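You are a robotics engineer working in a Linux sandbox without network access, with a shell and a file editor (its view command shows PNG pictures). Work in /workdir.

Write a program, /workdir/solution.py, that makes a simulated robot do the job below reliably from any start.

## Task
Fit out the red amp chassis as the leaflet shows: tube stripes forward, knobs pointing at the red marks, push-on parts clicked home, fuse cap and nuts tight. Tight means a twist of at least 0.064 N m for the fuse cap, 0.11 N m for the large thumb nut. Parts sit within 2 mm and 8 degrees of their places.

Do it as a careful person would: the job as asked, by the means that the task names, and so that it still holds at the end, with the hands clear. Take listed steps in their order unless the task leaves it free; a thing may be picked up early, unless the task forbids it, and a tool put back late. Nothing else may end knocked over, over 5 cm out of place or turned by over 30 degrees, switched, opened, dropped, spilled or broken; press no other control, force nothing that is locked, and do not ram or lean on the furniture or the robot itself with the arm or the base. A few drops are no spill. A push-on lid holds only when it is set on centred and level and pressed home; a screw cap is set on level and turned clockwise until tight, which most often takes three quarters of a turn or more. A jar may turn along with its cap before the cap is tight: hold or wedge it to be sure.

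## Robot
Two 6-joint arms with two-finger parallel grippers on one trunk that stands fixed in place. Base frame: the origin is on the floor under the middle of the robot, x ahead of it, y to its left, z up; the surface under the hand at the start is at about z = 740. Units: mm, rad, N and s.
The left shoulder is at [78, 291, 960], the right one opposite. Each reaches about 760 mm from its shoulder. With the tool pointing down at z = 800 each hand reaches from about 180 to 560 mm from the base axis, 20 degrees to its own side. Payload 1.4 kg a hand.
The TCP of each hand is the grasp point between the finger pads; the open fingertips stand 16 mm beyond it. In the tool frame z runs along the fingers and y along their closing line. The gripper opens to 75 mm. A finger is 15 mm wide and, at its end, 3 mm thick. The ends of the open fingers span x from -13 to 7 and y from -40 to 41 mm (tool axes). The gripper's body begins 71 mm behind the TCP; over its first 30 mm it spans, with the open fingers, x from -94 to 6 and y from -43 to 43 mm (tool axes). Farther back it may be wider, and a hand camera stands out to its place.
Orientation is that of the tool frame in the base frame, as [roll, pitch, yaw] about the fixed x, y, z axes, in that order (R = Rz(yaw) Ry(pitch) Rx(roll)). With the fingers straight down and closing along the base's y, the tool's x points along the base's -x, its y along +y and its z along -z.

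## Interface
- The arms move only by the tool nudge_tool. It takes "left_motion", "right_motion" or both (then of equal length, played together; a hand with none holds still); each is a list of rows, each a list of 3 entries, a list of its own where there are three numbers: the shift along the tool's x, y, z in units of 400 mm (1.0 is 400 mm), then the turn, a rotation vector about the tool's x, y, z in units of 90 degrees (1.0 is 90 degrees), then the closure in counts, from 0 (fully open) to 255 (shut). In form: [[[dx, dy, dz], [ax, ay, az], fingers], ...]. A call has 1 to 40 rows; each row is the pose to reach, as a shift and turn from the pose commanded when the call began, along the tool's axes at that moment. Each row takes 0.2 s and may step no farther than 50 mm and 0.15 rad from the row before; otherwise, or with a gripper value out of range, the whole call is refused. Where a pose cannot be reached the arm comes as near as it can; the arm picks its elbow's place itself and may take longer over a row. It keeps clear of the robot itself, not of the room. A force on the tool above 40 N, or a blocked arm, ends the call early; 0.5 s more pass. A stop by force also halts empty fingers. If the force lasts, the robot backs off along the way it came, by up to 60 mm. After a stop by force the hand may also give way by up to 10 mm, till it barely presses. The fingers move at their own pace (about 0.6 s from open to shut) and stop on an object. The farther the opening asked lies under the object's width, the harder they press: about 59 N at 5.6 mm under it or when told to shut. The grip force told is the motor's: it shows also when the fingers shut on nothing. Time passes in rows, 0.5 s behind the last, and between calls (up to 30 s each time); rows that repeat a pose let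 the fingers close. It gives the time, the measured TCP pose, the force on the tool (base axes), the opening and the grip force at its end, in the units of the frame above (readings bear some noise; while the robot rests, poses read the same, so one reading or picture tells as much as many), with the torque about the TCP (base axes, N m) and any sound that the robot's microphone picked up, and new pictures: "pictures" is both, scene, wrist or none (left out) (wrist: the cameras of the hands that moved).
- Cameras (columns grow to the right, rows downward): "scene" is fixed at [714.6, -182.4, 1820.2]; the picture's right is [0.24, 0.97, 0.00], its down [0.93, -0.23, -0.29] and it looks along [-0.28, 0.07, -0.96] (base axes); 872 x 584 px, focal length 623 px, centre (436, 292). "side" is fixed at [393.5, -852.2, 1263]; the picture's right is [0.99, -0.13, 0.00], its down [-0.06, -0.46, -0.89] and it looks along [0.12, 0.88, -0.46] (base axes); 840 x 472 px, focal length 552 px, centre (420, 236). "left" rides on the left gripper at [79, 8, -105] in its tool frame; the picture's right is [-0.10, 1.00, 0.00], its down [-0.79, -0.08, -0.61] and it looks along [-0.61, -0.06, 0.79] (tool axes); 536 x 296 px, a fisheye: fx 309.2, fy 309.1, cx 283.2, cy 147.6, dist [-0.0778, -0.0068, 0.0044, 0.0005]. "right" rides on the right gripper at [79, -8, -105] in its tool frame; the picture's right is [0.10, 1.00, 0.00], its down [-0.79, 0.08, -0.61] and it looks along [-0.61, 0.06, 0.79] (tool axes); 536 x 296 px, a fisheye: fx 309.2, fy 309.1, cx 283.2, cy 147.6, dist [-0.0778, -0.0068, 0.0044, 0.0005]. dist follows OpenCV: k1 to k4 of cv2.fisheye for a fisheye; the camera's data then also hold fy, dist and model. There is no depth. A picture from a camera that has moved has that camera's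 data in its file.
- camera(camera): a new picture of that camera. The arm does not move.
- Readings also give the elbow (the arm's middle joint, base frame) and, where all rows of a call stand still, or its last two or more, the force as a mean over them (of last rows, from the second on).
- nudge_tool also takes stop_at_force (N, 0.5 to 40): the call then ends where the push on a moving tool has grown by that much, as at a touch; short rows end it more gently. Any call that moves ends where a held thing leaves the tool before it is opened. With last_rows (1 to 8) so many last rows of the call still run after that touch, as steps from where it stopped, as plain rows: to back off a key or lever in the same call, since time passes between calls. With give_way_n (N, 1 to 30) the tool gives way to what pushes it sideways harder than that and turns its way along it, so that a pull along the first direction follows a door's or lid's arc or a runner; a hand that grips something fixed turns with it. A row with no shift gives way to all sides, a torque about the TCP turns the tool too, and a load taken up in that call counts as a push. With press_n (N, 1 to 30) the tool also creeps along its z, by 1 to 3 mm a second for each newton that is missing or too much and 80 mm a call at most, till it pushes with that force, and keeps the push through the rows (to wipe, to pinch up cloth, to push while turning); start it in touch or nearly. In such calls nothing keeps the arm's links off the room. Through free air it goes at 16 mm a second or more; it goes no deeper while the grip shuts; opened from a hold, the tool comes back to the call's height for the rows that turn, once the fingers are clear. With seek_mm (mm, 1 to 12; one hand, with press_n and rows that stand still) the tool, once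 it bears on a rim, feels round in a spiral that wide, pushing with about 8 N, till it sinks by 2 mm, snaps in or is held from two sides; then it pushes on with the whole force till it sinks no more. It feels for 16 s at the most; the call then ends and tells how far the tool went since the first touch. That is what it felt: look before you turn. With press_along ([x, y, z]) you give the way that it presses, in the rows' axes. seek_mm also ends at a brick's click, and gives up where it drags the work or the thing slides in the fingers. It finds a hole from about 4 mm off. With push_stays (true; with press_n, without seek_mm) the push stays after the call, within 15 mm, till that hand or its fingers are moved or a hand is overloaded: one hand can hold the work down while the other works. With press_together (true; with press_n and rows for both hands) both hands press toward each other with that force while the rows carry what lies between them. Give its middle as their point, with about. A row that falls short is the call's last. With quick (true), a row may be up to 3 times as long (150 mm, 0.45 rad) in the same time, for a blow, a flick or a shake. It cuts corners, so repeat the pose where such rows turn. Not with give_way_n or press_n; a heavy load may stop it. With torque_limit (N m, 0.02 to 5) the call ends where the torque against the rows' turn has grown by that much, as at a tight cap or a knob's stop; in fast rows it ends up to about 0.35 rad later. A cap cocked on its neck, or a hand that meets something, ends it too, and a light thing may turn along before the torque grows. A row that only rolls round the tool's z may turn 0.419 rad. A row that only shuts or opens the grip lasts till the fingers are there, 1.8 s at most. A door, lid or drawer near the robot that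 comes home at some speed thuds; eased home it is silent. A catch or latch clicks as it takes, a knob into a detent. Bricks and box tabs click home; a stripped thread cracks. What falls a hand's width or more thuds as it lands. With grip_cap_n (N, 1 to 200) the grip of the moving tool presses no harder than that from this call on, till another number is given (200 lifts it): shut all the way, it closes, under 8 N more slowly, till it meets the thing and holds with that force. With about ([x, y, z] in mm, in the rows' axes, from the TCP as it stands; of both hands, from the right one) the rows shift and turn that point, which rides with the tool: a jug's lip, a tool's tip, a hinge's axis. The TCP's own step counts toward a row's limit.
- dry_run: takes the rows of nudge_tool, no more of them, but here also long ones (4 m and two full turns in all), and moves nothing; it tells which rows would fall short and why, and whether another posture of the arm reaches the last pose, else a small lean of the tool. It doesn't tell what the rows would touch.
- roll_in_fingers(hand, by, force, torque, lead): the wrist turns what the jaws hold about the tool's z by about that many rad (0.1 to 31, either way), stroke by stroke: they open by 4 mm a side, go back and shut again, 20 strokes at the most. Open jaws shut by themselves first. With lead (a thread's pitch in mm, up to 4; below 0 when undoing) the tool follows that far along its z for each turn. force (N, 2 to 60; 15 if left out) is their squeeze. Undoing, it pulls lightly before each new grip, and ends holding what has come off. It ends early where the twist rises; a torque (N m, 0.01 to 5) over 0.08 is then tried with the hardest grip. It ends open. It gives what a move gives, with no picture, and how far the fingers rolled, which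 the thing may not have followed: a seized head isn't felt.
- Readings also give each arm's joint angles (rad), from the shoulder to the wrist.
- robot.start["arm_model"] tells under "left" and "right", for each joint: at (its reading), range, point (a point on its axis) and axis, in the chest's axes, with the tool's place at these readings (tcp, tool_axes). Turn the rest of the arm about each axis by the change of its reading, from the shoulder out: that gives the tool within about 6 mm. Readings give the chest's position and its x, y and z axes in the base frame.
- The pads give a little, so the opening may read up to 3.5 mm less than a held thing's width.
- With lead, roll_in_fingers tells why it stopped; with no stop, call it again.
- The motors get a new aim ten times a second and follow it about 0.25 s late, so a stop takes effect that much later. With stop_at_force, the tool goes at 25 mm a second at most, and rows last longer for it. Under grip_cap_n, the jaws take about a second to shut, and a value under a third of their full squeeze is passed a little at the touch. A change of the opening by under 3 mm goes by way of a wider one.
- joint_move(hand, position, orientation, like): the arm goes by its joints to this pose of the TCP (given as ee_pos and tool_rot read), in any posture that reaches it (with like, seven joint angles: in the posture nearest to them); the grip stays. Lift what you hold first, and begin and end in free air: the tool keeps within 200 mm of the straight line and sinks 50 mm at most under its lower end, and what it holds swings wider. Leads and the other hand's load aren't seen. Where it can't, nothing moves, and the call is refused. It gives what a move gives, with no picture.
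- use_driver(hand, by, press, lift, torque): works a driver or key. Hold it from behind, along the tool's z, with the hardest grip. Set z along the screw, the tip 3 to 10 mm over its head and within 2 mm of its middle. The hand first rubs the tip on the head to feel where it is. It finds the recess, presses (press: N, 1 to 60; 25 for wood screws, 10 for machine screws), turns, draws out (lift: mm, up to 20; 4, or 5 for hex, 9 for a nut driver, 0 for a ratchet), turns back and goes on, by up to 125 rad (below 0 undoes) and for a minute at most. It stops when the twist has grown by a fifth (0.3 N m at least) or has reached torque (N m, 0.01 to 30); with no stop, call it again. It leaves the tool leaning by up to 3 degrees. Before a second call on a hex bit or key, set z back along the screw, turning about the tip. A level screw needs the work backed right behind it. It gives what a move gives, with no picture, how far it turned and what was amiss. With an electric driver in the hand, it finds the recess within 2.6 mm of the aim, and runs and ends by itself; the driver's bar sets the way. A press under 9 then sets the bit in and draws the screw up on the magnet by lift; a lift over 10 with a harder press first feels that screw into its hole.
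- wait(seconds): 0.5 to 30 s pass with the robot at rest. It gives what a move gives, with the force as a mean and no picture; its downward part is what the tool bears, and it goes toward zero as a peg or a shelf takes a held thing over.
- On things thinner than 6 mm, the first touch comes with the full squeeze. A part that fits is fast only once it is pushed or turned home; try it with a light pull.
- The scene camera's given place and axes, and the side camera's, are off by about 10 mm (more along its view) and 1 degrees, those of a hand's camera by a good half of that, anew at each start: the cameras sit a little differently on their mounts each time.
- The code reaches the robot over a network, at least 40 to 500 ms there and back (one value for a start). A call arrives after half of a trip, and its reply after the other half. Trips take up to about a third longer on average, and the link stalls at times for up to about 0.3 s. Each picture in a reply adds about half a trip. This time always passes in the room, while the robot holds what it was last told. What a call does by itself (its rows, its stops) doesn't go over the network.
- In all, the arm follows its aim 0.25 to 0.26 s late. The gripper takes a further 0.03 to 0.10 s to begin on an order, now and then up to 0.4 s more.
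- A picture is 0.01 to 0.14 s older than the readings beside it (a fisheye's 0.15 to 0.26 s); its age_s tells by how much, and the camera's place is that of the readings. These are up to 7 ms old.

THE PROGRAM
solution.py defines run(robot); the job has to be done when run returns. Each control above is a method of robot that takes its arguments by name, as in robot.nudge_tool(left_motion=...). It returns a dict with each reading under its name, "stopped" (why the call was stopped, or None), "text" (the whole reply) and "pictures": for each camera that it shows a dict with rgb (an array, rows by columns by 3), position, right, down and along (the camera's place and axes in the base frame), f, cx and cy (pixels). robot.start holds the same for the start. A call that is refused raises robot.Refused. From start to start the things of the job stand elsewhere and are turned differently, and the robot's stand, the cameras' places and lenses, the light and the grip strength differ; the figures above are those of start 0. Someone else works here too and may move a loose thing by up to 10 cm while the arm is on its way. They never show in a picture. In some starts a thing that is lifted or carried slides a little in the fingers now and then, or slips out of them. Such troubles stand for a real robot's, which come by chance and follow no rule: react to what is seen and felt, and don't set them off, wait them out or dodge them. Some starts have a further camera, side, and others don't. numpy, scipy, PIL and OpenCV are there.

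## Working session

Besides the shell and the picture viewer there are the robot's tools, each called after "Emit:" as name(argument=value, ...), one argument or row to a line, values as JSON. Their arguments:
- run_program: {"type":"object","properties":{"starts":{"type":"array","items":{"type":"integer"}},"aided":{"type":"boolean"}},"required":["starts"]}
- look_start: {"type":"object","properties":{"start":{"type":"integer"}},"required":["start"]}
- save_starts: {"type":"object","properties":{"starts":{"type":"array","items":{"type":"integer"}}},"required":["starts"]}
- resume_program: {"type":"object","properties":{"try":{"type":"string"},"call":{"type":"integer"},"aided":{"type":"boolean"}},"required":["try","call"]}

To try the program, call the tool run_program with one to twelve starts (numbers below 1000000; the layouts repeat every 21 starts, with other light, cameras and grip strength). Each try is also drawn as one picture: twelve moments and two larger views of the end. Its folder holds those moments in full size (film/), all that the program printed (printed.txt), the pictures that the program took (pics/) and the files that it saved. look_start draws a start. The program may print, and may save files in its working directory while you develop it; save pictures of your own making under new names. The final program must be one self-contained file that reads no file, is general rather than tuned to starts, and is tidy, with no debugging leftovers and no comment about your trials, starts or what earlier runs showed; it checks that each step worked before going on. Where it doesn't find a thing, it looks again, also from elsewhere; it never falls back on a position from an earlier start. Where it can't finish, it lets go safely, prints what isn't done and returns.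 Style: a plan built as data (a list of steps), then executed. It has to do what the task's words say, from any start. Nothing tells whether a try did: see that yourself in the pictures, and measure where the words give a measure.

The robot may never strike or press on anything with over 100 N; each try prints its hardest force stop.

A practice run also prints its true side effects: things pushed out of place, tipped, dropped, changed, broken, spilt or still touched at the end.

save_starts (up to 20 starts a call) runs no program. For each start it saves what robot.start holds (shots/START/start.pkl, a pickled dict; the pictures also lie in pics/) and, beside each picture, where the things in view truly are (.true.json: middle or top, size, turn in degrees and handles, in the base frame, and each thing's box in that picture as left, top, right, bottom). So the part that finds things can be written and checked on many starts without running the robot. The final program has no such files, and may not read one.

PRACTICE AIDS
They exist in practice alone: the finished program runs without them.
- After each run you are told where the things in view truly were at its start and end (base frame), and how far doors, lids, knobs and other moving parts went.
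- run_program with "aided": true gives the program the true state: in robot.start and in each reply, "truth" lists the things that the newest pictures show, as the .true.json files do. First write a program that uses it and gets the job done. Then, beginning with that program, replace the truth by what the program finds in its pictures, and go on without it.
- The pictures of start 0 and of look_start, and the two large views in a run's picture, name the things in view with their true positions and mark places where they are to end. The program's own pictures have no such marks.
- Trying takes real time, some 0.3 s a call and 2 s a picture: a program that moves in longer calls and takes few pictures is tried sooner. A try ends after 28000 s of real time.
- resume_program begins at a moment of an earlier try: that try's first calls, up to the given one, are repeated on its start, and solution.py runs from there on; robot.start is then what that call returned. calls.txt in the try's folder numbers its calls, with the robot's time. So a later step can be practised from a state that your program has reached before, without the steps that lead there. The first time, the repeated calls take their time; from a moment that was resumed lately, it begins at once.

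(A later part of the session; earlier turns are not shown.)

```bash
cd /workdir; cat src/p4_world.py src/p5_arm.py
```

```text
# ---------------------------------------------------------------- the world and its free room

PAD = np.array([(6, 16), (-7, 16), (-38, -28), (-75, -47), (-94, -53), (-94, -71), (6, -71)], np.float32)
CAMERA = {hand: framed([[-.0975 * side, -.787, -.6092], [.9952, -.0771 * side, -.0597 * side], [0, -.6121, .7908]],
                       (79.2, 7.74 * side, -105.2)) for hand, side in SIDE.items()}


def finger_thickness(z):
    return np.interp(z, (-49.4, -11, 16), (23.5, 7.7, 2.9))


def hand_balls(inner, outer):
    """Balls (x, y, z, radius) round a hand whose fingers move between two openings; the radii hold a margin."""
    rim = []
    for start, end in zip(PAD, np.roll(PAD, -1, 0)):
        step = 6 if min(start[1], end[1]) > -30 else 13
        rim += list(np.linspace(start, end, int(length(end - start) / step) + 1, endpoint=False))
    rim += [(6, 10), (6, 4), (6, -8), (-5, 0), (-15, -15), (-10, -32), (-25, -45), (-50, -55)]
    balls = [(x, side * y, z, .6 + (16 - z) / 30) for x, z in rim for side in (1, -1)
             for y in (inner / 2, outer / 2 + finger_thickness(z))]
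    balls += [(x, y, -86, 20) for x in np.linspace(-80, -8, 4) for y in np.linspace(-30, 30, 3)]
    balls += [(x, 0, -114, 12) for x in (10, 30, 50)]
    return np.array(balls + [(83, 0, -108, 25), (-44, 0, -120, 36), (-44, 0, -175, 60)])


def part_balls(kind, held):
    """Balls that fill a part held at a pose in the tool's frame."""
    balls = []
    for x, y, z, half_x, half_y, radius, half_z in kind.solids:
        size = min(half_x + radius, half_y + radius, max(half_z, 4))
        spans = [max(half - size, 0) for half in (half_x + radius, half_y + radius, half_z)]
        steps = [np.linspace(-span, span, int(np.ceil(span / max(size, 6))) + 1) for span in spans]
        balls += [(*centre, size) for centre in carry(held, grid(*steps) + (x, y, z))]
    return np.array(balls)


class Solids:
    """The solids of some bodies, to measure distances to."""

    def __init__(self, bodies):
        tables = [np.reshape(body.shape.solids, (-1, 7)) for body in bodies]
        self.frames = np.concatenate([shift(*-table[:, :3].T) @ inverse(body.pose)
                                      for body, table in zip(bodies, tables)]).astype(np.float32)
        self.sizes = np.concatenate(tables)[:, 3:].astype(np.float32)

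    @staticmethod
    def gap(points, frame, size):
        x, y, z = np.abs(frame[:3, :3] @ points.T + frame[:3, 3:])
        x, y, z = x - size[0], y - size[1], z - size[3]
        flat = np.hypot(np.maximum(x, 0), np.maximum(y, 0)) + np.minimum(np.maximum(x, y), 0) - size[2]
        return np.hypot(np.maximum(flat, 0), np.maximum(z, 0)) + np.minimum(np.maximum(flat, z), 0)

    def distance(self, points):
        flat = np.reshape(points, (-1, 3)).astype(np.float32)
        nearest = np.full(len(flat), 999, np.float32)
        for frame, size in zip(self.frames, self.sizes):
            np.minimum(nearest, self.gap(flat, frame, size), out=nearest)
        return nearest.reshape(np.shape(points)[:-1])

    def block(self, points, eye):
        """Which points have a solid between them and the eye."""
        starts = carry(self.frames, points + 3 * unit(eye - points))
        ways = carry(self.frames, [eye]) - starts + 1e-6
        halves = np.c_[self.sizes[:, :2] + self.sizes[:, 2:3], self.sizes[:, 3]][:, None] - .7
        enter = np.maximum(((-starts - np.sign(ways) * halves) / ways).max(-1), 0)
        leave = np.minimum(((-starts + np.sign(ways) * halves) / ways).min(-1), 1)
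        solid, point = np.nonzero(enter < leave)
        start, way = starts[solid, point, :2], ways[solid, point, :2]
        nearest = np.clip(-(start * way).sum(-1) / (way * way).sum(-1), enter[solid, point], leave[solid, point])
        radius = self.sizes[solid, 2]
        blocked = np.zeros(len(points), bool)
        blocked[point[(radius == 0) | (length(start + nearest[:, None] * way) < radius - .7)]] = True
        return blocked

    def clearance(self, poses, balls, enough=25):
        """For each pose, the least gap between the balls and the solids, up to enough."""
        least = np.full(len(poses), float(enough))
        cells = np.unique(np.floor(balls[:, :3] / 45), axis=0, return_inverse=True)[1].ravel()
        for group in (balls[cells == cell] for cell in range(cells.max() + 1)):
            middle = group[:, :3].mean(0)
            extent = (length(group[:, :3] - middle) + group[:, 3]).max()
            centres = carry(poses, middle[None])[:, 0].astype(np.float32)
            points = carry(poses, group[:, :3]).astype(np.float32)
            for frame, size in zip(self.frames, self.sizes):
                near = np.flatnonzero((self.gap(centres, frame, size) < extent + least) & (least > -8))
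                if len(near):
                    gaps = self.gap(points[near].reshape(-1, 3), frame, size).reshape(len(near), -1) - group[:, 3]
                    least[near] = np.minimum(least[near], gaps.min(1))
        return least


@dataclass(eq=False)
class Part(Body):
    score: float = 0
    fitted: bool = False

    @property
    def middle(self):
        return carry(self.pose, [self.shape.middle])[0]


class World:
    """What is known of the bench."""

    def __init__(self):
        self.base = np.eye(4)
        self.board = Body(board_shape(), np.eye(4), spread(1e-3, 1e-2))
        self.chassis = Body(chassis_shape(), np.eye(4), spread((1e-3, 1e-3, 5), (30, 30, 1e-2)))
        trunk = [box(-80, 166, -432, 432, 800, 863)] + [post(*place[:2], 62, 860, 1200) for place in SHOULDER.values()]
        self.trunk = Body(Fixture(np.zeros((0, 13)), trunk), np.eye(4), np.eye(6))
        floor = [box(-210, 110, -360, 360, TABLE - 20, BOARD), box(-258, 500, -800, 800, TABLE - 40, TABLE)]
        self.floor = Body(Fixture(np.zeros((0, 13)), floor), np.eye(4), np.eye(6))
        self.easel = Body(easel_shape(), shift(150), spread((1e-3, 1e-3, 2), (8, 8, 1e-2)))
        self.others = [Body(self.easel.shape, shift(150, y), None) for y in (-130, 130)]
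        self.parts = []

    def solids(self, but=()):
        bodies = [self.floor, self.board, self.chassis, self.trunk, *self.others, *self.parts]
        return Solids([body for body in bodies if body not in but])

    def hidden(self, points, eye, body):
        """Which points of a body have something else between them and the eye."""
        unseen = [self.trunk, *self.others] + [body] * isinstance(body, Part)
        return self.solids(but=unseen).block(points, eye)


def on_board(points):
    return (np.abs(points[..., X] + 50) < 160) & (np.abs(points[..., Y]) < 360)


def floor_under(points):
    return np.where(on_board(points), BOARD, TABLE)


def upright(pose):
    return pose[..., Z, Z] > np.cos(4 * DEG)


def put_down(kind, poses):
    """The poses, raised or lowered till the part touches the board, the table or its holder."""
    hull, (places, reach, height) = carry(poses, kind.hull), kind.holders
    in_holder = upright(poses) & (length(poses[..., None, :2, 3] - places).min(-1) < reach)
    return shift(z=(floor_under(hull) - hull[..., Z]).max(-1) + height * in_holder) @ poses
# ---------------------------------------------------------------- the arms

SHAKE = np.array([1, 1, -1.3, 1.5, 2, 3]) * DEG
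SHAKE_DECAY = np.array([.6, -.5, .4, -.3, .23, -.16, .1, -.06, 0])
JOINT_PLAY = np.array([.15, .06, .08, .15, .2, .3]) * DEG
ARM_ERRORS = np.r_[np.array([1.5, .8, .8, 2.5, 2.5, 3]) * DEG, 30, 30, 2.5]
STAND_LEAN = turn(Y, -.84 * DEG)
OPEN = 75


def finger_edges(opening):
    samples = []
    for side in (1, -1):
        corners = np.array([(6, 23.2, -49.4), (6, 7.3, -11), (6, 2.55, 16), (6, 0, 16), (-6.9, 0, 16), (-38, 0, -28)])
        corners = (corners + (0, opening / 2 + .33, 0)) * (1, side, 1)
        for first, inward, step in ((0, (0, -side, 0), 4), (1, (0, -side, 0), 3.4), (2, (0, 0, -1), .9),
                                    (3, (0, side, 0), 4), (4, (1, 0, 0), 4)):
            samples.append(straight(corners[first], corners[first + 1], inward, "finger", "behind", step))
    return np.vstack(samples)


class Arm:
    """One arm. Its joint angles are the true ones: the readings plus offsets that the pictures show."""

    def __init__(self, robot, hand, world):
        self.robot, self.hand, self.world, self.side = robot, hand, world, SIDE[hand]
        self.reading = robot.start
        self.command = self.read_pose()
        self.closure = round(255 * (1 - min(self.opening, OPEN) / OPEN))
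        self.errors, self.errors_cov = np.zeros(15), np.diag(np.r_[ARM_ERRORS, np.zeros(6)] ** 2)
        self.finger_mount, self.mount_cov = CAMERA[hand], spread(.4, 5)
        self.sightings = []
        self.local = np.eye(4)
        self.bias = np.zeros(6)
        self.aim = self.joints()
        self.part = self.held = None
        self.sounds = []

    # -- where it is

    def read_pose(self):
        axes = Rotation.from_euler("xyz", self.reading[self.hand + "_tool_rot"]).as_matrix()
        return framed(axes, self.reading[self.hand + "_ee_pos"] - SHOULDER[self.hand])

    @property
    def opening(self):
        return self.reading[self.hand + "_opening"]

    @property
    def mount(self):
        return self.finger_mount @ twist(self.errors[9:])

    def root(self, errors=None):
        return self.world.base @ shift(*SHOULDER[self.hand] + (self.errors if errors is None else errors)[6:9]) @ STAND_LEAN

    def offsets(self, q):
        return self.errors[:6] + sag(q)

    def joints(self, read_pose=None):
        read = backward(self.read_pose() if read_pose is None else read_pose)
        return read + self.offsets(read)

    def pose_at(self, q):
        return self.local @ self.root() @ forward(q)

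    def pose(self):
        return self.pose_at(self.joints())

    def solve(self, poses):
        return backward(inverse(self.local @ self.root()) @ poses)

    def leeway(self, q):
        return np.minimum(leeway(q), leeway(q - self.errors[:6]))

    # -- its camera

    def picture(self):
        """A new picture, with the camera where the joints put it and the fingers masked."""
        now = self.read_pose()
        for _ in range(3):
            picture = Picture(self.robot.camera(camera=self.hand)["pictures"][self.hand])
            before, now = now, shift(*-SHOULDER[self.hand]) @ picture.told @ inverse(CAMERA[self.hand])
            if length((now - before)[:3, 3]) < 1.2:
                break
        picture.joints = backward(now) + sag(backward(now))
        pose = self.camera_at(picture.joints, self.errors)
        slopes = np.transpose([untwist(inverse(pose) @ self.camera_at(picture.joints, self.errors + step))
                               for step in np.eye(15) * 1e-5]) * 1e5
        picture.play = slopes[:, :6] * JOINT_PLAY ** 2 @ slopes[:, :6].T + spread(.06, .4)
        picture.assume(pose, picture.play + 2 * slopes @ self.errors_cov @ slopes.T)
        self.cover_fingers(picture)
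        return picture

    def camera_at(self, q, errors):
        return self.root(errors) @ forward(q + errors[:6]) @ self.finger_mount @ twist(errors[9:])

    def cover_fingers(self, picture):
        half = self.opening / 2
        pieces = [[(x, y, -71) for x in (-94, 8) for y in np.linspace(-45, 45, 7)] + [(8, y, -101) for y in (-45, 0, 45)]]
        for side in (1, -1):
            for corners in (PAD[[0, 1, 2, 6]], PAD[2:]):
                rim = np.linspace(corners, np.roll(corners, -1, 0), 6).reshape(-1, 2)
                pieces.append([(x, side * (half + y), z) for x, z in rim for y in (0, finger_thickness(z))])
        for piece in pieces:
            pixels = picture.project(carry(inverse(self.mount), piece))
            cv2.fillConvexPoly(picture.covered, cv2.convexHull(np.round(pixels).astype(np.int32)), 1)
        picture.covered = cv2.dilate(picture.covered, np.ones((7, 7), np.uint8))

    def find_mount(self):
        """Find how the camera sits on the hand from the outline of the open fingers."""
        picture = Picture(self.robot.camera(camera=self.hand)["pictures"][self.hand])
        fingers = Body(Fixture(finger_edges(self.opening), []), np.eye(4), spread(1e-3, 1e-2))
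        picture.assume(CAMERA[self.hand], spread(.4, 6))
        steps = np.arange(-15, 15.1, 1.5)
        mounts = CAMERA[self.hand] @ shift(*grid(steps, steps, np.arange(-21, 22, 3)).T)
        picture.pose = mounts[picture.agreement(fingers.shape.samples, inverse(mounts)).argmax()]
        [(count, good)] = adjust(picture, [fingers])
        if good < .3 * count:
            raise Trouble(f"the {self.hand} fingers are not clear in the picture")
        self.finger_mount, self.mount_cov = picture.pose, picture.cov + spread(.05, .3)

    def learn(self, picture):
        """Refit the arm's errors with one more picture whose camera pose has been measured."""
        pose, information = picture.evidence()
        weight = np.linalg.inv(np.linalg.cholesky(np.linalg.inv(information) + picture.play))
        self.sightings.append((picture.joints, pose, weight))
        joints, poses, weights = (np.array(column) for column in zip(*self.sightings))
        mount_weight = np.linalg.inv(np.linalg.cholesky(self.mount_cov))

        def misses(errors):
            seen = weights @ untwist(inverse(self.camera_at(joints, errors)) @ poses)[..., None]
            return np.r_[seen.ravel(), errors[:9] / ARM_ERRORS, mount_weight @ errors[9:]]

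        fit = least_squares(misses, self.errors, loss="soft_l1", f_scale=2, x_scale="jac")
        self.aim = self.aim + (fit.x - self.errors)[:6]
        self.errors, self.errors_cov = fit.x, np.linalg.inv(fit.jac.T @ fit.jac)

    def anchor(self, picture):
        """Until the next long move, take the hand to be where this picture shows it."""
        self.local = picture.pose @ inverse(self.camera_at(picture.joints, self.errors))

    # -- moving it

    def take(self, reply):
        self.reading = reply
        self.sounds += re.findall(r"heard: (.*)", reply["text"])
        if reply["stopped"]:
            self.command, self.bias = self.read_pose(), np.zeros(6)
            self.aim = self.joints()
            raise (Trouble if "force" in reply["stopped"] or not self.part else Slipped)(reply["stopped"])

    def send(self, rows, push=0, **options):
        """Go through rows of joint angles, 0.2 s each; push is added to them to press with."""
        rows = np.reshape(rows, (-1, 6))
        poses = [self.command]
        for pose in forward(rows + push + self.bias - self.offsets(rows)):
            step = untwist(inverse(poses[-1]) @ pose)
            count = int(max(length(step[:3]) / .14, length(step[3:]) / 48)) + 1
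            poses += list(poses[-1] @ twist(np.linspace(0, step, count + 1)[1:-1])) + [pose]
        for first in range(1, len(poses), 40):
            batch = np.array(poses[first:first + 40])
            motion = [[(step[3:] / 400).tolist(), (step[:3] / (90 * DEG)).tolist(), self.closure]
                      for step in untwist(inverse(self.command) @ batch)]
            self.command, self.aim = batch[-1], rows[-1]
            self.take(self.robot.nudge_tool(**{self.hand + "_motion": motion}, pictures="none", **options))

    def synchronise(self):
        """Make the commanded pose a known one."""
        position, angles = self.reading[self.hand + "_ee_pos"], self.reading[self.hand + "_tool_rot"]
        self.command = self.read_pose()
        try:
            self.take(self.robot.joint_move(hand=self.hand, position=list(position), orientation=list(angles)))
        except self.robot.Refused:
            self.send(self.aim + SHAKE_DECAY[:, None] * SHAKE)
            self.command = self.read_pose()
        self.aim = self.joints(self.command)

    def follow(self, path, speed=40):
        """Go along a dense path of joint angles, at up to speed mm a row, starting and stopping gently."""
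        poses = forward(path)
        steps = untwist(inverse(poses[:-1]) @ poses[1:])
        way = np.r_[0, np.cumsum(np.maximum(length(steps[:, 3:]), 330 * length(steps[:, :3])) + 1e-6)]
        marks = np.linspace(0, way[-1], 200)
        pace = np.minimum(speed, 3 + np.sqrt(14 * np.minimum(marks, way[-1] - marks)))
        clock = np.r_[0, np.cumsum(np.diff(marks) / pace[1:])]
        stops = np.interp(np.linspace(0, clock[-1], int(clock[-1]) + 2)[1:], clock, marks)
        self.send(np.transpose([np.interp(stops, way, angles) for angles in path.T]))

    def line(self, start, end):
        """The joint angles along a straight line of the tool."""
        step = untwist(inverse(start) @ end)
        count = int(max(length(step[3:]) / 5, length(step[:3]) / .03)) + 2
        return self.solve(start @ twist(np.linspace(0, step, count)))

    def slide(self, *poses, speed=12):
        """Move the tool in straight lines through poses."""
        poses = [self.pose_at(self.aim), *poses]
        self.follow(np.vstack([self.line(*pair) for pair in zip(poses, poses[1:])]), speed)

    def settle(self, pose, tolerance=.5):
        """Come to rest on a pose, shaking the friction out of the joints."""
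        q = self.solve(pose)
        for _ in range(3):
            self.send(q + SHAKE_DECAY[:, None] * SHAKE)
            miss = untwist(inverse(self.pose()) @ pose)
            if length(miss[3:]) < tolerance and length(miss[:3]) < .5 * DEG:
                break
            self.bias += np.clip(.85 * (q - self.joints()), -DEG, DEG)

    def pressing(self, q, point, force):
        """What to add to the joint angles q for the hand to press down at a point without moving."""
        root = inverse(self.local @ self.root())
        return joint_torques(q, carry(root, [point])[0], root[:3, :3] @ (0, 0, -force)) / STIFFNESS

    def open_to(self, opening, push=0):
        self.closure = int(np.clip(255 * (1 - opening / OPEN), 0, 255))
        self.send(self.aim, push, grip_cap_n=200)

    def shut(self, squeeze, push=0):
        self.closure = 255
        self.send([self.aim] * 3, push, grip_cap_n=squeeze)
```

```bash
cd /workdir; cat src/p6_planning.py src/p8_looking.py
```

```text
# ---------------------------------------------------------------- grasps, regrasps and paths

SPINS = np.arange(24) * 15 * DEG
NEVER = 1e3
REGRASP_COST = 6
FINGER_ROOM = 11


def on_pad(points):
    """How far inside a finger's face points of the tool's frame lie."""
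    return np.array([cv2.pointPolygonTest(PAD, (float(x), float(z)), True) for x, _, z in points])


class Grasps:
    """The ways to hold a kind of part: poses[spin, hold] is the tool in the part's frame."""

    def __init__(self, kind):
        holds, costs, widths, pitches = [], [], [], []
        for band, width, spins in kind.grips:
            levels = np.arange(0, kind.height + .1, 1.)
            in_band = (levels >= band[0]) & (levels <= band[1])
            wider = (np.interp(levels, kind.levels, kind.radii) > width / 2 + .4) & ~in_band
            heights = {max(band[1] - 12, np.mean(band)), min(band[0] + 12, np.mean(band))}
            for pitch, height, depth, aside in grid(np.arange(-130, 131, 10) * DEG, sorted(heights), kind.depths, kind.asides):
                hold = pointing((aside, 0, height), 0, pitch) @ shift(1.5 + max(8 - depth, 0) / 4, 0, -depth)
                axis = carry(inverse(hold), np.outer(levels, (0, 0, 1)) + (aside, 0, 0))
                inside = on_pad(axis)
                touch = (inside[in_band] > 1.5).sum()
                wanted = min(band[1] - band[0], 22)
                if touch < min(6, wanted) or (inside[wider] > -2.5).any() or axis[:, Z].min() < kind.radius - 64:
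                    continue
                cost = 2 * max(1 - touch / wanted, 0) + (max(depth - 4, 0) / 8) ** 2 + abs(aside) / 50
                holds.append(hold), widths.append(width), pitches.append(pitch)
                costs.append([cost if spins is None or round(spin / DEG) in spins else NEVER for spin in SPINS])
        self.poses = turn(Z, SPINS)[:, None] @ np.array(holds)
        self.cost, self.widths, self.pitches = np.transpose(costs), np.array(widths), np.array(pitches)


@dataclass(eq=False)
class Move:
    """A pick and what follows it: the goal, or a rest at which to take a new grip."""
    cost: float
    grasp: np.ndarray
    width: float
    target: np.ndarray
    final: bool


class Planner:
    def __init__(self, world):
        self.world = world
        self.grasps = {}

    def grasps_of(self, kind):
        if kind not in self.grasps:
            self.grasps[kind] = Grasps(kind)
        return self.grasps[kind]

    def pose_costs(self, arm, poses, width, but, lift=25):
        """How awkward each tool pose is, for the joints and for the room round the hand."""
        room = np.minimum(arm.leeway(arm.solve(poses)), arm.leeway(arm.solve(shift(z=lift) @ poses)))
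        costs = np.where((room > .015) & (poses[:, Z, Z] < -.25), 3 * np.maximum(1 - room / .2, 0) ** 2, NEVER)
        balls = hand_balls(width, width + FINGER_ROOM)
        for solids, wanted in ((Solids([self.world.floor]), 2.5), (self.world.solids([self.world.floor, *but]), 7)):
            left = np.flatnonzero(costs < NEVER)
            if len(left):
                gap = solids.clearance(poses[left], balls, wanted)
                costs[left] += np.where(gap > 0, 5 * (1 - gap / wanted) ** 2, NEVER)
        return costs

    def rest_costs(self, arm, part, rest, lift=25, spins=slice(None)):
        """The cost of every grasp of a part at a pose."""
        grasps = self.grasps_of(part.shape)
        costs = np.full(grasps.cost.shape, NEVER)
        for width in set(grasps.widths):
            chosen = np.zeros(costs.shape, bool)
            chosen[spins] = grasps.widths == width
            costs[chosen] = self.pose_costs(arm, rest @ grasps.poses[chosen], width, [part], lift)
        return costs

    def free_spot(self, arm, part):
        """An open, level place within easy reach."""
        places = grid(np.arange(-190, 120, 15), arm.side * np.arange(100, 600, 15), [BOARD + 6])
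        edge = np.abs(Solids.gap(places, inverse(shift(-50, 0, BOARD)), (160, 360, 0, 50)))
        solids = self.world.solids([self.world.floor, part])
        room = np.minimum(solids.distance(places), solids.distance(places + (0, 0, 60)))
        reach = length(places[:, :2] - arm.root()[:2, 3])
        need = part.shape.height / 2 + 20
        merit = np.minimum(room, 100) - np.abs(reach - 350) / 5 - 3 * np.maximum(need - edge, 0)
        place = places[merit.argmax()]
        return np.r_[place[:2], floor_under(place)]

    def rests(self, arm, part):
        """The poses in which a part may be put down, each with its cost."""
        kind, spot = part.shape, self.free_spot(arm, part)
        rests = [(shift(*spot), 0)]
        if kind.lying:
            lie = turn(Y, kind.lying * DEG) @ shift(z=-kind.height / 2)
            sink = (carry(lie, np.c_[kind.radii, 0 * kind.radii, kind.levels]))[:, Z].min()
            rests += [(shift(*spot - (0, 0, sink)) @ turn(Z, angle) @ lie, 1) for angle in SPINS[::2]]
        return rests

    def plan(self, arm, part, goal, lift, held=None):
        """The cheapest next move on the way to the goal; with held, the part is already in the hand."""
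        kind, grasps = part.shape, self.grasps_of(part.shape)
        rolled = (np.arange(24)[:, None] + np.arange(24)) % 24
        at_goal = self.rest_costs(arm, part, goal, lift) + 1.5 * (grasps.pitches / (45 * DEG)) ** 2
        goal_spins = at_goal[rolled[:1] if kind.keyed else rolled]
        here = self.rest_costs(arm, part, part.pose) + grasps.cost if held is None else 0
        ways, targets = [goal_spins], [goal @ turn(Z, SPINS[:len(goal_spins)])]
        if held is not None or (here + goal_spins.min(0)).min() > here.min() + goal_spins.min() + REGRASP_COST - 1:
            rests = self.rests(arm, part) if kind is not GUARD else []
            tables = [self.rest_costs(arm, part, rest, spins=slice(None, None, 12 if extra else 1))[rolled] + extra
                      for rest, extra in rests]
            for _ in range(3):
                onward = np.concatenate(ways).min(0) + grasps.cost
                ways = [goal_spins] + [table + REGRASP_COST + (table + onward).min((1, 2), keepdims=True) for table in tables]
            targets += [rest @ turn(Z, SPINS) for rest, _ in rests]
        ways, targets = np.concatenate(ways), np.concatenate(targets)
        if held is not None:
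            apart = untwist((held @ grasps.poses).reshape(-1, 4, 4))
            nearest = np.argmin(length(apart[:, :3]) * 60 + length(apart[:, 3:]))
            here = np.where(np.arange(grasps.cost.size) == nearest, 0, NEVER).reshape(grasps.cost.shape)
        way, spin, hold = np.unravel_index((ways + here).argmin(), ways.shape)
        return Move(ways[way, spin, hold] + here[spin, hold], grasps.poses[spin, hold], grasps.widths[hold], targets[way],
                    way < len(goal_spins))

    def balls(self, arm):
        balls = hand_balls(arm.opening, arm.opening)
        return np.vstack([balls, part_balls(arm.part.shape, arm.held)]) if arm.part else balls

    def margin(self, arm, path, wanted):
        """By how much a path keeps the wanted clearance; near its ends it may have less."""
        poses = arm.pose_at(path)
        gaps = self.world.solids([arm.part]).clearance(poses, self.balls(arm), wanted + 1)
        way = np.r_[0, np.cumsum(length(np.diff(poses[:, :3, 3], axis=0)))]
        needed = np.minimum(wanted, np.minimum(gaps[0] + way / 8, gaps[-1] + (way[-1] - way) / 8) - 1)
        return (gaps - needed).min()

    def route(self, arm, goal):
        """A clear path of joint angles from where the arm is."""
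        def raised(q, height):
            pose = arm.pose_at(q)
            lifts = shift(z=np.linspace(0, max(height - pose[Z, 3], 0), 4)[1:])
            lowest = np.minimum(np.maximum(LOWEST + .08, [-9, -9, STRAIGHT_ELBOW + .3, -9, -9, -9]), q)
            return list(np.clip(arm.solve(lifts @ pose), lowest, np.maximum(HIGHEST - .08, q)))

        def dense(corners):
            return np.vstack([np.linspace(a, b, int(np.abs((b - a) * (45, 45, 35, 25, 20, 12)).sum()) + 2)
                              for a, b in zip(corners, corners[1:])])

        options = [[arm.aim, goal]]
        options += [[arm.aim, *raised(arm.aim, height), *raised(goal, height)[::-1], goal]
                    for height in (830, 880, 930, 980, 1030, 1080)]
        options += [[arm.aim, *raised(arm.aim, height), np.array([arm.aim[0], .1, 1.5, 1.2, 0, arm.aim[5]]),
                     np.array([goal[0], .1, 1.5, 1.2, 0, goal[5]]), *raised(goal, height)[::-1], goal] for height in (0, 900, 1000)]
        best = -np.inf, None
        for corners in options:
            path = dense(corners)
            best = max(best, (self.margin(arm, path, 20), path), key=lambda entry: entry[0])
            if best[0] >= 0:
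                break
        if best[0] < -12:
            raise Blocked("no clear way for the arm")
        return best[1]

    def standoff(self, arm, pose, opening, distance=40, but=()):
        """The best pose from which to come to a grasp in a straight line, or to which to leave it."""
        ways = unit(np.array([(0, 0, up) - (1 - up) * pose[:3, Z] for up in (.5, 1, 0)] + [-pose[:3, Z] * (1, 1, .3)]))
        solids, balls = self.world.solids(but), hand_balls(opening, opening)

        def merit(way):
            poses = shift(*(np.linspace(.25, 1, 5)[:, None] * way * distance).T) @ pose
            gaps = solids.clearance(poses, balls, 6)
            return gaps.min() + gaps.mean() / 4 + 100 * min(arm.leeway(arm.solve(poses)).min() - .03, 0)

        return shift(*max(ways, key=merit) * distance) @ pose
# ---------------------------------------------------------------- looking

# Views for the left arm, mirrored for the right: the place looked at, its distance, the hand's yaw and pitch.
CHASSIS_VIEWS = [((-50, 90, DECK), 320, 0, 10), ((-50, 60, DECK), 290, -70, 15), ((-50, 60, DECK), 270, -30, 30),
                 ((-40, 200, DECK), 300, 40, 10)]
BENCH_VIEWS = [((-130, 200, 760), 260, 0, -10), ((-130, 350, 760), 260, 30, -10), ((40, 390, 760), 260, 10, 18),
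               ((70, 230, 760), 260, -30, 10)]
FURTHER_VIEWS = [((150, 100, 750), 280, -80, 0), ((-170, 60, 760), 260, -70, -10), ((-20, 280, 760), 240, 70, 0),
                 ((150, 330, 750), 260, 0, 20), ((-60, 420, 750), 250, -50, -10), ((-100, 250, 760), 240, -80, -10)]
VIEWS = grid((140, 170, 205, 245, 285, 330), np.arange(-150, 151, 15), np.arange(-30, 51, 10), (.12, .28))
PARK = np.array([1.3, -.1, 1.8, 1.3, 0, 0])
DRIFT = spread((0, 0, .02), (.06, .06, 0))


class Lookout:
    """Moves the cameras and keeps the world up to date."""

    def __init__(self, robot):
        self.robot, self.world = robot, World()
        self.planner = Planner(self.world)
        self.arms = [Arm(robot, hand, self.world) for hand in SIDE]
        self.busy = None

    def go(self, arm, target):
        """Take an arm to a pose or to joint angles by a clear way, after parking the other one."""
        if self.busy not in (None, arm):
            self.park()
        self.busy = arm
        q = arm.solve(target) if target.ndim == 2 else target
        if arm.leeway(q) < 0:
            raise Trouble("out of reach")
        path = self.planner.route(arm, q)
        arm.bias = np.zeros(6)
        arm.follow(path)

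    def park(self):
        if self.busy:
            self.go(self.busy, PARK * (self.busy.side, 1, 1, 1, 1, 1))
            self.busy = None

    def overview(self, first=False):
        """A picture of the scene camera, fitted to the board and the chassis."""
        world, picture = self.world, Picture(self.robot.camera(camera="scene")["pictures"]["scene"])
        if first:
            world.chassis.pose = shift(490)
            slide_roughly([picture], world.chassis, 220, 8, 8)
            board = Body(world.board.shape, world.chassis.pose, None)
            slide_roughly([picture], board, 120, 6, 5)
            self.scene_pose = inverse(board.pose) @ picture.told
            world.chassis.pose = inverse(board.pose) @ world.chassis.pose
        picture.assume(self.scene_pose, spread(1.5, 15))
        counts = adjust(picture, [world.chassis, world.board], (8, 6, 4, 3, 2, 2), world.hidden)
        if first and any(good < .3 * count for count, good in counts):
            raise Trouble("the chassis and its board are not clear in the picture")
        self.scene_pose = picture.pose
        return picture

    def begin(self):
        """Park both arms, find the bench and the easel, and learn each arm's errors."""
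        world = self.world
        for arm in self.arms:
            arm.synchronise()
            arm.follow(np.linspace(arm.aim, PARK * (arm.side, 1, 1, 1, 1, 1), 30))
        pictures = [self.overview(first=True)]
        yaw = turn(Z, heading(pictures[0].pose @ inverse(pictures[0].told)))
        world.base = world.trunk.pose = shift(*(pictures[0].pose - yaw @ pictures[0].told)[:2, 3]) @ yaw
        for arm in self.arms:
            pictures += self.tour(arm, CHASSIS_VIEWS)
            if len(arm.sightings) < 3:
                raise Trouble(f"the {arm.hand} camera does not make out the chassis")
            if arm is self.arms[0]:
                world.easel.pose = shift(230)
                slide_roughly([pictures[0], pictures[1], pictures[-1]], world.easel, 170, 26, 7)
                world.others = [world.easel]
            pictures += self.tour(arm, BENCH_VIEWS)
        return pictures

    def tour(self, arm, views):
        """Pictures from as near to the given views as the arm gets."""
        pictures = []
        for place, distance, yaw, pitch in views:
            poses = self.viewpoints(arm, np.multiply(place, (1, arm.side, 1)))
            misfit = np.abs((VIEWS - (distance, yaw * arm.side, pitch, .12)) / (40, 25, 15, .1)).sum(1)
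            self.go_to_best(arm, poses, -misfit, 25 if len(arm.sightings) > 2 else 60)
            if not arm.sightings:
                arm.find_mount()
            pictures.append(self.look(arm))
        return pictures

    def viewpoints(self, arm, place):
        """For each of VIEWS, the tool pose from which the camera sees a place, just clear of the fingers."""
        distance, yaw, pitch, lower = VIEWS.T
        spots = carry(arm.mount, distance[:, None] * unit(np.c_[0 * lower, -lower, 1 + 0 * lower]))
        return pointing(place, yaw * DEG, pitch * DEG) @ shift(*-spots.T)

    def go_to_best(self, arm, poses, merit, room=18, penalty=None):
        """Go to the best of some poses that is within reach and has room."""
        if arm.opening < OPEN - 3 and not arm.part:
            arm.open_to(OPEN)
        arm.local = np.eye(4)
        q = arm.solve(poses)
        usable = np.flatnonzero(arm.leeway(q) > .04)
        usable = usable[self.world.solids([arm.part]).clearance(poses[usable], self.planner.balls(arm), room + 1) > room]
        merit = merit - np.abs(q - arm.aim).max(1) / 4
        usable = usable[np.argsort(-merit[usable])][:150]
        if penalty:
            usable = usable[np.argsort([penalty(poses[k]) - merit[k] for k in usable])]
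        for k in usable[:6]:
            try:
                return self.go(arm, q[k])
            except Blocked:
                continue
        raise Trouble("no place to look from")

    def look(self, arm):
        """A picture from the hand's camera, whose pose is fitted to the board and the chassis."""
        world, picture = self.world, arm.picture()
        chassis, learning = world.chassis, len(arm.sightings) < 3
        if arm.part:
            arm.part.pose = picture.pose @ inverse(arm.mount) @ arm.held
        known = chassis.pose, chassis.cov + DRIFT

        def register(search):
            chassis.pose, chassis.cov = known
            picture.assume(picture.guess, picture.guess_cov)
            if search == "chassis":
                chassis.cov = spread((1e-3, 1e-3, 2), (5, 5, 1e-2))
                slide_roughly([picture], chassis, 110, 20, 3)
            elif search:
                aim_roughly(picture, [chassis, world.board], *search)
            counts = adjust(picture, [chassis, world.board], (8, 6, 4, 3, 2, 2)[not search:], world.hidden)
            count, good = np.sum(counts, 0)
            return good - .35 * count, counts, (picture.pose, picture.cov, chassis.pose, chassis.cov)

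        tries = [register((9, 6) if learning else None)]
        (count, good), (others, more) = tries[0][1]
        if good + more < .5 * (count + others) and not learning:
            tries.append(register((1.5, 1.5)))
            if count > 80 and max(counts[0][1] for _, counts, _ in tries) < .35 * count:
                tries.append(register("chassis"))
                tries = tries[:2 + (tries[2][1][0][1] > max(.55 * tries[2][1][0][0], 60))]
        merit, _, result = max(tries, key=lambda entry: entry[0])
        if merit > (30 if learning else 2):
            picture.pose, picture.cov, chassis.pose, chassis.cov = result
            arm.learn(picture)
        else:
            picture.assume(picture.guess, picture.guess_cov)
            chassis.pose, chassis.cov = known
        arm.anchor(picture)
        return picture

    def look_closely(self, arm, part, earlier, worth=None):
        """A near picture of a part, from another side than the earlier ones."""
        middle = carry(part.pose, [part.shape.middle])[0]
        poses = self.viewpoints(arm, middle)
        eyes = (poses @ arm.mount)[:, :3, 3]
        merit = -VIEWS[:, 0] / 70 - np.maximum(part.shape.height / 2 / VIEWS[:, 0] + VIEWS[:, 3] - .44, 0) * 15
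        if earlier:
            cosines = unit(eyes - middle) @ unit(np.array([picture.pose[:3, 3] for picture in earlier]) - middle).T
            merit += 3 * np.minimum(np.arccos(np.minimum(cosines.max(1), 1)), 1.1)
        if worth:
            merit += worth(eyes)
        solids, hull = self.world.solids([part]), carry(part.pose, part.shape.hull[::7])
        hull[:, Z] = np.maximum(hull[:, Z], floor_under(hull) + 2)
        self.go_to_best(arm, poses, merit, penalty=lambda pose: 6 * solids.block(hull, (pose @ arm.mount)[:3, 3]).mean())
        return self.look(arm)
```

```bash
cd /workdir; cat src/p7_finding.py
```

```text
# ---------------------------------------------------------------- finding the parts

COARSE, FINE = 0, 1
WOOD_OVER_BOARD = np.float32([.54, .39, .11])
TINT_BINS = np.array([(-1.8, .15, 22), (-1.5, .05, 52), (-.5, .07, 38)])
BENCH = (-256, 256), (-544, 544)
TILE, CELL = 32, 4
SCALE = 1.1


def solid_corners(solid):
    x, y, z, half_x, half_y, radius, half_z = solid
    rim = radius * spokes(10)[:, :2] if radius else grid(np.linspace(-half_x, half_x, 4), np.linspace(-half_y, half_y, 4))
    return np.vstack([np.c_[rim, np.full(len(rim), way * half_z)] for way in (-1, 1)]) + (x, y, z)


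def footprint(picture, bodies, margin=1, above=-np.inf):
    """The pixels that some bodies cover, or those of their solids that reach above a height."""
    mask = np.zeros(picture.rgb.shape[:2], np.uint8)
    for body in bodies:
        seen = inverse(picture.pose) @ body.pose
        for solid in body.shape.solids:
            if body.pose[Z, 3] + solid[2] + solid[6] < above:
                continue
            corners = carry(seen, solid_corners(solid))
            corners = corners[corners[:, Z] > 10]
            if len(corners) > 2:
                cv2.fillConvexPoly(mask, cv2.convexHull(np.round(picture.project(corners)).astype(np.int32)), 1)
    return cv2.dilate(mask, np.ones((2 * margin + 1,) * 2, np.uint8)) > 0


class Scan:
    """For every pixel of a picture, how much it speaks for an edge in each of 8 directions and for each material."""

    def __init__(self, picture, world, known=(), focus=None):
        """Known parts and the fixtures do not count; with a focus, only where they stand before that place."""
        if focus is not None:
            picture = picture.shrunk(min(1, SCALE * length(focus - picture.pose[:3, 3]) / picture.focal))
        self.picture = picture
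        height, width = picture.rgb.shape[:2]
        rough = grid(np.arange(-1, height / 4 + 1), np.arange(-1, width / 4 + 1))[:, ::-1] * 4 + 1.5

        def enlarged(values):
            values = values.reshape(-1, int(np.ceil(width / 4)) + 2, values.shape[-1]).astype(np.float32)
            return cv2.resize(values, None, fx=4, fy=4)[4:height + 4, 4:width + 4]

        floor = enlarged(picture.hits(rough, BOARD))
        board = on_board(floor)
        wood = ~board & (np.abs(floor[..., X]) < 250) & (np.abs(floor[..., Y]) < 600)
        unknown = (picture.covered == 0) & ~footprint(picture, [world.chassis, *world.others, *known], 2)
        backdrop, unknown = footprint(picture, [world.board]), unknown & ~footprint(picture, [world.board], above=800)
        materials = self.material_layers(board & unknown & ~backdrop, wood & unknown & ~backdrop, board)
        if focus is not None:
            eye = picture.pose[:3, 3]
            points = eye + picture.rays(rough) * (length(focus - eye) - 10)
            unknown = (picture.covered == 0) & (enlarged(Solids([world.chassis, *world.others, *known]).block(points, eye)[:, None]) < .1)
            unknown &= ~footprint(picture, [part for part in known if length(part.middle - focus) < 60], 2)
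        wooden = (self.tints[..., 1] > .22) & (self.tints[..., 2] > .3)
        unknown &= ~(footprint(picture, [world.board], 2) & (cv2.dilate(np.uint8(wooden), np.ones((3, 3))) > 0))
        layers = self.edge_layers(unknown) + materials
        disc = cv2.getStructuringElement(cv2.MORPH_ELLIPSE, (5, 5) if picture.fisheye else (3, 3))
        self.maps = np.zeros((2, len(layers), height, width), np.int8)
        for k, layer in enumerate(layers):
            for level, spreaded in ((COARSE, cv2.dilate(layer, disc) if k < 8 else layer), (FINE, layer)):
                chance = .12 + cv2.blur(spreaded, (21, 21)) if k < 8 else 0
                self.maps[level, k] = np.clip(spreaded - chance, -1, 1) * 100
        seam = cv2.morphologyEx(board.astype(np.uint8), cv2.MORPH_GRADIENT, disc) > 0
        self.maps[:, :, seam] = np.minimum(self.maps[:, :, seam], 10)
        self.maps *= unknown

    def edge_layers(self, unknown):
        across, down = (cv2.Sobel(self.picture.sharp, -1, *order) / 8 for order in ((1, 0), (0, 1)))
        xx, yy, xy = (across * across).sum(-1), (down * down).sum(-1), (across * down).sum(-1)
        strength = np.sqrt(xx + yy)
        noise = np.percentile(strength[unknown], 30) if unknown.any() else 1
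        ridge = (strength / (cv2.dilate(strength, np.ones((3, 3))) + .008 + noise)) ** 2
        doubled = np.arctan2(-2 * xy, yy - xx)
        return [(ridge * np.maximum(np.cos(doubled - np.float32(k * np.pi / 4)), 0) ** 2).astype(np.float32) for k in range(8)]

    def material_layers(self, board, wood, over_board):
        floor = np.vstack([self.picture.sharp[board], self.picture.sharp[wood] - WOOD_OVER_BOARD, tone([COLOURS["board"]])])
        red, green, blue = np.moveaxis(self.picture.sharp - np.median(floor, 0), -1, 0)
        self.tints = np.stack([(red + green + blue) / 3, red - green, green - blue], -1).astype(np.float16)
        first, step, count = TINT_BINS.T
        shape = tuple(count.astype(int))
        bins = np.ravel_multi_index(np.moveaxis(((self.tints - first) / step).astype(int), -1, 0), shape, mode="clip")
        usual = [gaussian_filter(np.bincount(bins[region], minlength=np.prod(shape)).reshape(shape) / (region.sum() + 1), .8)
                 for region in (board, ~over_board & (self.picture.covered == 0))]
        usual = np.reshape(usual, (2, -1)) + 1e-5
        centres, layers = (grid(*map(np.arange, shape)) + .5) * step + first, []
        for mean, deviation in MATERIALS.values():
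            likely = np.exp(-(((centres - mean) / deviation) ** 2).sum(-1) / 2) * np.prod(step / deviation) / 15.75
            layers.append((np.minimum(np.log(.35 + .65 * likely / usual), 2) / 2).astype(np.float32)[1 - over_board, bins])
        light = self.picture.sharp.mean(-1)
        return layers + [np.minimum(2.6 * cv2.morphologyEx(light, cv2.MORPH_TOPHAT, np.ones((5, 5))) - .3, 1)]

    def explain(self, body):
        """Let the pixels of a body count no longer."""
        self.maps[:, :, footprint(self.picture, [body])] = 0

    def score(self, kind, poses, offsets, level):
        """The evidence for a kind of part at each pose, moved by each offset."""
        picture, count = self.picture, 56 + 90 * (kind is GUARD)
        middles = carry(poses, [kind.middle])
        local = carry(inverse(picture.pose), middles[:, 0])
        centres = picture.project(local)
        scores = np.zeros((len(poses), offsets.shape[-2]), np.float32)
        near = np.flatnonzero((np.abs(centres - picture.size / 2) < picture.size / 2 + 15).all(-1) & (local[:, Z] > 40)
                              & ((length(local) < 520) | (not picture.fisheye)))
        if not len(near):
            return scores
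        seen = (inverse(picture.pose) @ poses[near]).astype(np.float32)
        points, directions, sizes, materials = kind.features(inverse(seen)[:, :3, 3])
        scale = np.minimum(picture.focal / length(local[near]), 1.6)[:, None]
        weights = np.cumsum(sizes * np.where(materials == EDGE, scale / 4, scale ** 2 / 50) + 1e-6, 1)
        rows = np.arange(len(near))[:, None]
        chosen = np.searchsorted((weights / weights[:, -1:] + rows).ravel(), (np.arange(count) + .5) / count + rows) - rows * len(materials)
        points, directions, materials = carry(seen, points[rows, chosen]), directions[rows, chosen], materials[chosen]
        pixels = picture.project(points)
        ahead = picture.project(points + directions @ np.swapaxes(seen[:, :3, :3], 1, 2)) - pixels
        layers = np.where(materials == EDGE, np.round(np.arctan2(ahead[..., 1], ahead[..., 0]) * 8 / np.pi).astype(int) % 8,
                          8 + materials)
        _, height, width = self.maps[level].shape
        index = (layers * height * width + np.round(pixels).astype(int) @ (1, width)).astype(np.int32)
        index[((pixels < 0) | (pixels > picture.size - 1)).any(-1)] = 2 ** 30
        moves = picture.pixels(middles[near] + np.broadcast_to(offsets, scores.shape + (3,))[near]) - centres[near, None]
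        moves = (np.round(moves).astype(int) @ (1, width)).astype(np.int32)
        self.maps[level, -1, -1, -1] = 0
        values = self.maps[level].take(index[:, :, None] + moves[:, None], mode="clip")
        scores[near] = values.sum(1, dtype=np.int16) * weights[:, -1:] / (100 * count)
        return scores


def total_score(scans, kind, poses, offsets=np.zeros((1, 3)), level=FINE):
    offsets = np.broadcast_to(offsets, (len(poses),) + offsets.shape[-2:])
    return np.vstack([sum(scan.score(kind, poses[k:k + 400], offsets[k:k + 400], level) for scan in scans)
                      for k in range(0, len(poses), 400)])


def attitudes(kind):
    """The ways in which a part may stand or lie, with its middle at the origin."""
    poses = []
    for tilt in kind.tilts:
        if tilt % 180 == 0:
            headings, spins = [0], np.arange(0, 360, (5 if kind is GUARD else 20) if kind.block else 360)
        else:
            headings, spins = np.arange(0, 360, 15 if kind.height > 50 else 30), kind.rolls.get(tilt, [0])
        poses += [turn(Z, angle * DEG) @ turn(Y, tilt * DEG) @ turn(Z, spin * DEG) for angle in headings for spin in spins]
    return np.array(poses) @ shift(*-kind.middle)


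def bench_tiles(centre=None, radius=None):
    """The middles of the squares of the bench, or of those round a place."""
    tiles = grid(*(np.arange(low, high, TILE) + TILE / 2 for low, high in BENCH), [0])
    return tiles if centre is None else tiles[length(tiles[:, :2] - centre[:2]) < radius + TILE / 2]


def promise(scans, tiles):
    """For each material, how strongly the pictures agree on it somewhere over each square."""
    cells = tiles[:, None] + grid(*[np.arange(-14, 15, 4)] * 2, [8, 18, 30])
    cells[..., Z] += floor_under(cells)
    total = np.zeros((len(MATERIALS),) + cells.shape[:2], np.float32)
    for scan in scans:
        picture = scan.picture
        local = carry(inverse(picture.pose), cells)
        pixels = picture.project(local)
        seen = picture.shows(pixels) & (local[..., Z] > 40) & ((length(local) < 520) | (not picture.fisheye))
        columns, rows = np.round(pixels[seen]).astype(int).T
        for k, layer in enumerate(scan.maps[FINE, 8:-1]):
            total[k, seen] += cv2.blur(layer.astype(np.float32), (5, 5) if picture.fisheye else (3, 3))[rows, columns]
    return total.max(-1)


def polish(scans, kind, poses, rng):
    """Better poses near the given ones, and their scores. Only long parts and toppled knobs may lean."""
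    rows, tilts = np.arange(len(poses)), poses[:, Z, Z]
    level_ones = (np.abs(tilts) > .99) | (kind.height < 50 and kind is not KNOB)
    for level, swing, step in ((COARSE, 8, 2.5), (COARSE, 6, 1.5), (FINE, 4, 1.2), (FINE, 2.5, .8), (FINE, 1.5, .7)):
        turns = rng.normal(size=(len(poses), 12, 6)) * swing * DEG * (1, 1, 1, 0, 0, 0) * np.clip(60 / kind.extent, .3, 2)
        turns[:, 0] = turns[level_ones, :, :2] = 0
        middles = shift(*carry(poses, [kind.middle])[:, 0].T)[:, None]
        trials = put_down(kind, about(middles, twist(turns)) @ poses[:, None])
        offsets = grid(*[np.arange(-2, 3) * step] * 2, [0])
        scores = total_score(scans, kind, trials.reshape(-1, 4, 4), offsets, level).reshape(len(poses), 12, -1)
        scores = (scores - NEVER * (np.abs(trials[..., Z, Z] - tilts[:, None]) > .3)[..., None]).reshape(len(poses), -1)
        trial, offset = np.divmod(scores.argmax(1), len(offsets))
        poses = shift(*offsets[offset].T) @ trials[rows, trial]
    return poses, scores.max(1)


def candidates(scans, kind, tiles, seeds, rng, count):
    """The likeliest poses of a kind of part on some squares of the bench, and their scores."""
    tiles = tiles + np.outer(floor_under(tiles), (0, 0, 1))
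    ways = attitudes(kind)
    ways = shift(z=kind.holders[2] * (kind is GUARD) - carry(ways, kind.hull)[..., Z].min(1)) @ ways
    poses = (shift(*tiles.T)[:, None] @ ways).reshape(-1, 4, 4)
    offsets = np.zeros((len(tiles), 1, 3)) + grid(*[np.arange(-TILE / 2, TILE / 2, CELL) + CELL / 2] * 2, [0])
    offsets[..., Z] = floor_under(tiles[:, None] + offsets) - tiles[:, None, Z]
    offsets = np.repeat(offsets, len(ways), 0)
    scores = total_score(scans, kind, poses, offsets, COARSE)
    poses = shift(*offsets[np.arange(len(poses)), scores.argmax(1)].T) @ poses
    scores, middles, chosen = scores.max(1) * np.where(upright(poses), 1, kind.toppled), carry(poses, [kind.middle])[:, 0], []
    for _ in range(count):
        best = scores.argmax()
        chosen.append(best)
        apart = length(middles - middles[best])
        alike = (poses[:, :3, Z] @ poses[best, :3, Z] > .7) & ((poses[:, :3, X] @ poses[best, :3, X] > .5) | (not kind.block))
        scores[(apart < kind.height / 4 + 10) & alike] = -NEVER
        scores[apart < 25] *= .85
    seeds = [*seeds, put_down(kind, shift(*middles[chosen[0]]))]
    return polish(scans, kind, np.array([*poses[chosen], *seeds]), rng)


def find_parts(scans, wanted, tiles, guesses=()):
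    """Explain the pictures by the wanted kinds of part, the clearest first; places where parts were guessed go first."""
    wanted, found, rng = list(wanted), [], np.random.default_rng(0)

    def merit(kind, poses, scores):
        places = np.array([guess.middle for guess in guesses if guess.shape is kind] + [(0, 0, 0)])
        apart = length(carry(poses, [kind.middle]) - places).min(1)
        return scores * np.where(upright(poses), 1, kind.toppled) * (1 + .4 * np.exp(-(apart / 9) ** 2))

    for _ in range(4):
        pool, promises = {}, promise(scans, tiles)
        for kind in dict.fromkeys(wanted):
            order = np.argsort(-promises[kind.materials].max(0))[:int(6 + kind.extent // 15) * (1 + wanted.count(kind))]
            seeds = [guess.pose for guess in guesses if guess.shape is kind]
            seeds += [put_down(kind, shift(*place)) for place in kind.holders[0] if length(tiles[:, :2] - place).min() < TILE]
            pool[kind] = candidates(scans, kind, tiles[order], seeds, rng, 4 + 3 * wanted.count(kind))
        fresh = {kind: scores.copy() for kind, (_, scores) in pool.items()}
        before = len(found)
        while pool:
            merits = {kind: merit(kind, *pool[kind]) for kind in pool}
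            kind = max(merits, key=lambda kind: merits[kind].max())
            best = merits[kind].argmax()
            pose, score = pool[kind][0][best], pool[kind][1][best]
            if score < 3 or score < .5 * fresh[kind][best]:
                del pool[kind]
                continue
            found.append(Part(kind, pose, None, score))
            wanted.remove(kind)
            for scan in scans:
                scan.explain(found[-1])
            pool = {kind: (poses, total_score(scans, kind, poses)[:, 0]) for kind, (poses, _) in pool.items() if kind in wanted}
        if not wanted or len(found) == before:
            break
    return found


def refine(part, pictures, world):
    """Fit a resting part's pose to its edges."""
    kind, pose = part.shape, part.pose
    flat = abs(pose[Z, Z]) > .999
    axes = np.kron(np.eye(2), pose[:3, :3])
    middle = np.eye(6)
    middle[3:, :3] = np.cross(np.eye(3), kind.middle).T
    loose = spread((.2, .2, 3), (2, 2, .6)) if flat else spread((3, 3, 4), (2, 2, 1))
    part.cov = middle @ axes.T @ loose @ axes @ middle.T
    fits = []
    for picture in pictures:
        picture.assume(picture.pose, picture.cov + spread(.05, .2))
        fits += adjust(picture, [part], (4, 3, 2, 2), world.hidden)
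    return fits


def variants(kind):
    """The poses, in a part's own frame, that its outline does not tell apart."""
    if kind is SHIELD:
        return np.array([np.eye(4), about(shift(*kind.middle), turn(Y, np.pi))])
    return turn(Z, np.arange(0, 360, 3 if kind.stripe else 360) * DEG)


def mark_places(kind, eyes):
    """Points on a tube's stripe or on a shield's hole and on both sides of it, and how squarely each eye faces them."""
    if kind is SHIELD:
        points = np.array([radius * spokes(12) + (0, 0, kind.height) for radius in (8.5, 3.5, 10)])
        normal = np.array([0, 0, 1])
    else:
        low, high, radius = kind.stripe
        points = np.array([[(-radius * np.cos(angle), radius * np.sin(angle), z) for z in np.linspace(low + 2, high - 2, 12)]
                           for angle in np.array([-2.9, 0, 2.9]) / radius])
        normal = np.array([-1, 0, 0])
    poses = variants(kind)
    points = carry(poses[:, None], points)
    facing = (unit(eyes[..., None, :] - points[:, 1].mean(1)) * (poses[:, :3, :3] @ normal)).sum(-1)
    return points, np.clip((facing - (.3 if kind is SHIELD else .45)) / .3, 0, 1)


def mark_evidence(part, picture, world):
    """For each variant of a part's pose, the log odds that the picture gives it."""
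    eye = picture.pose[:3, 3]
    points, clarity = mark_places(part.shape, carry(inverse(part.pose), [eye])[0])
    points = carry(part.pose, points.reshape(-1, 3)).reshape(points.shape)
    pixels = picture.pixels(points)
    seen = picture.shows(pixels).all(1) & (clarity > 0)[:, None]
    seen[seen] = ~world.hidden(points[:, 1][seen], eye, part)
    light = sample(picture.sharp, pixels).mean(-1) * (-1 if part.shape is SHIELD else 1)
    contrast = np.sort(np.where(seen, light[:, 1] - np.maximum(light[:, 0], light[:, 2]), np.inf), 1)
    contrast = np.nan_to_num(contrast[np.arange(len(seen)), seen.sum(1) // 4], posinf=0)
    usual = .7 if part.shape in (POWER, RECTIFIER) else .2
    return clarity * (seen.mean(1) > .4) * np.clip(9 * contrast / usual - 3, -3, 6 + contrast / usual)
```

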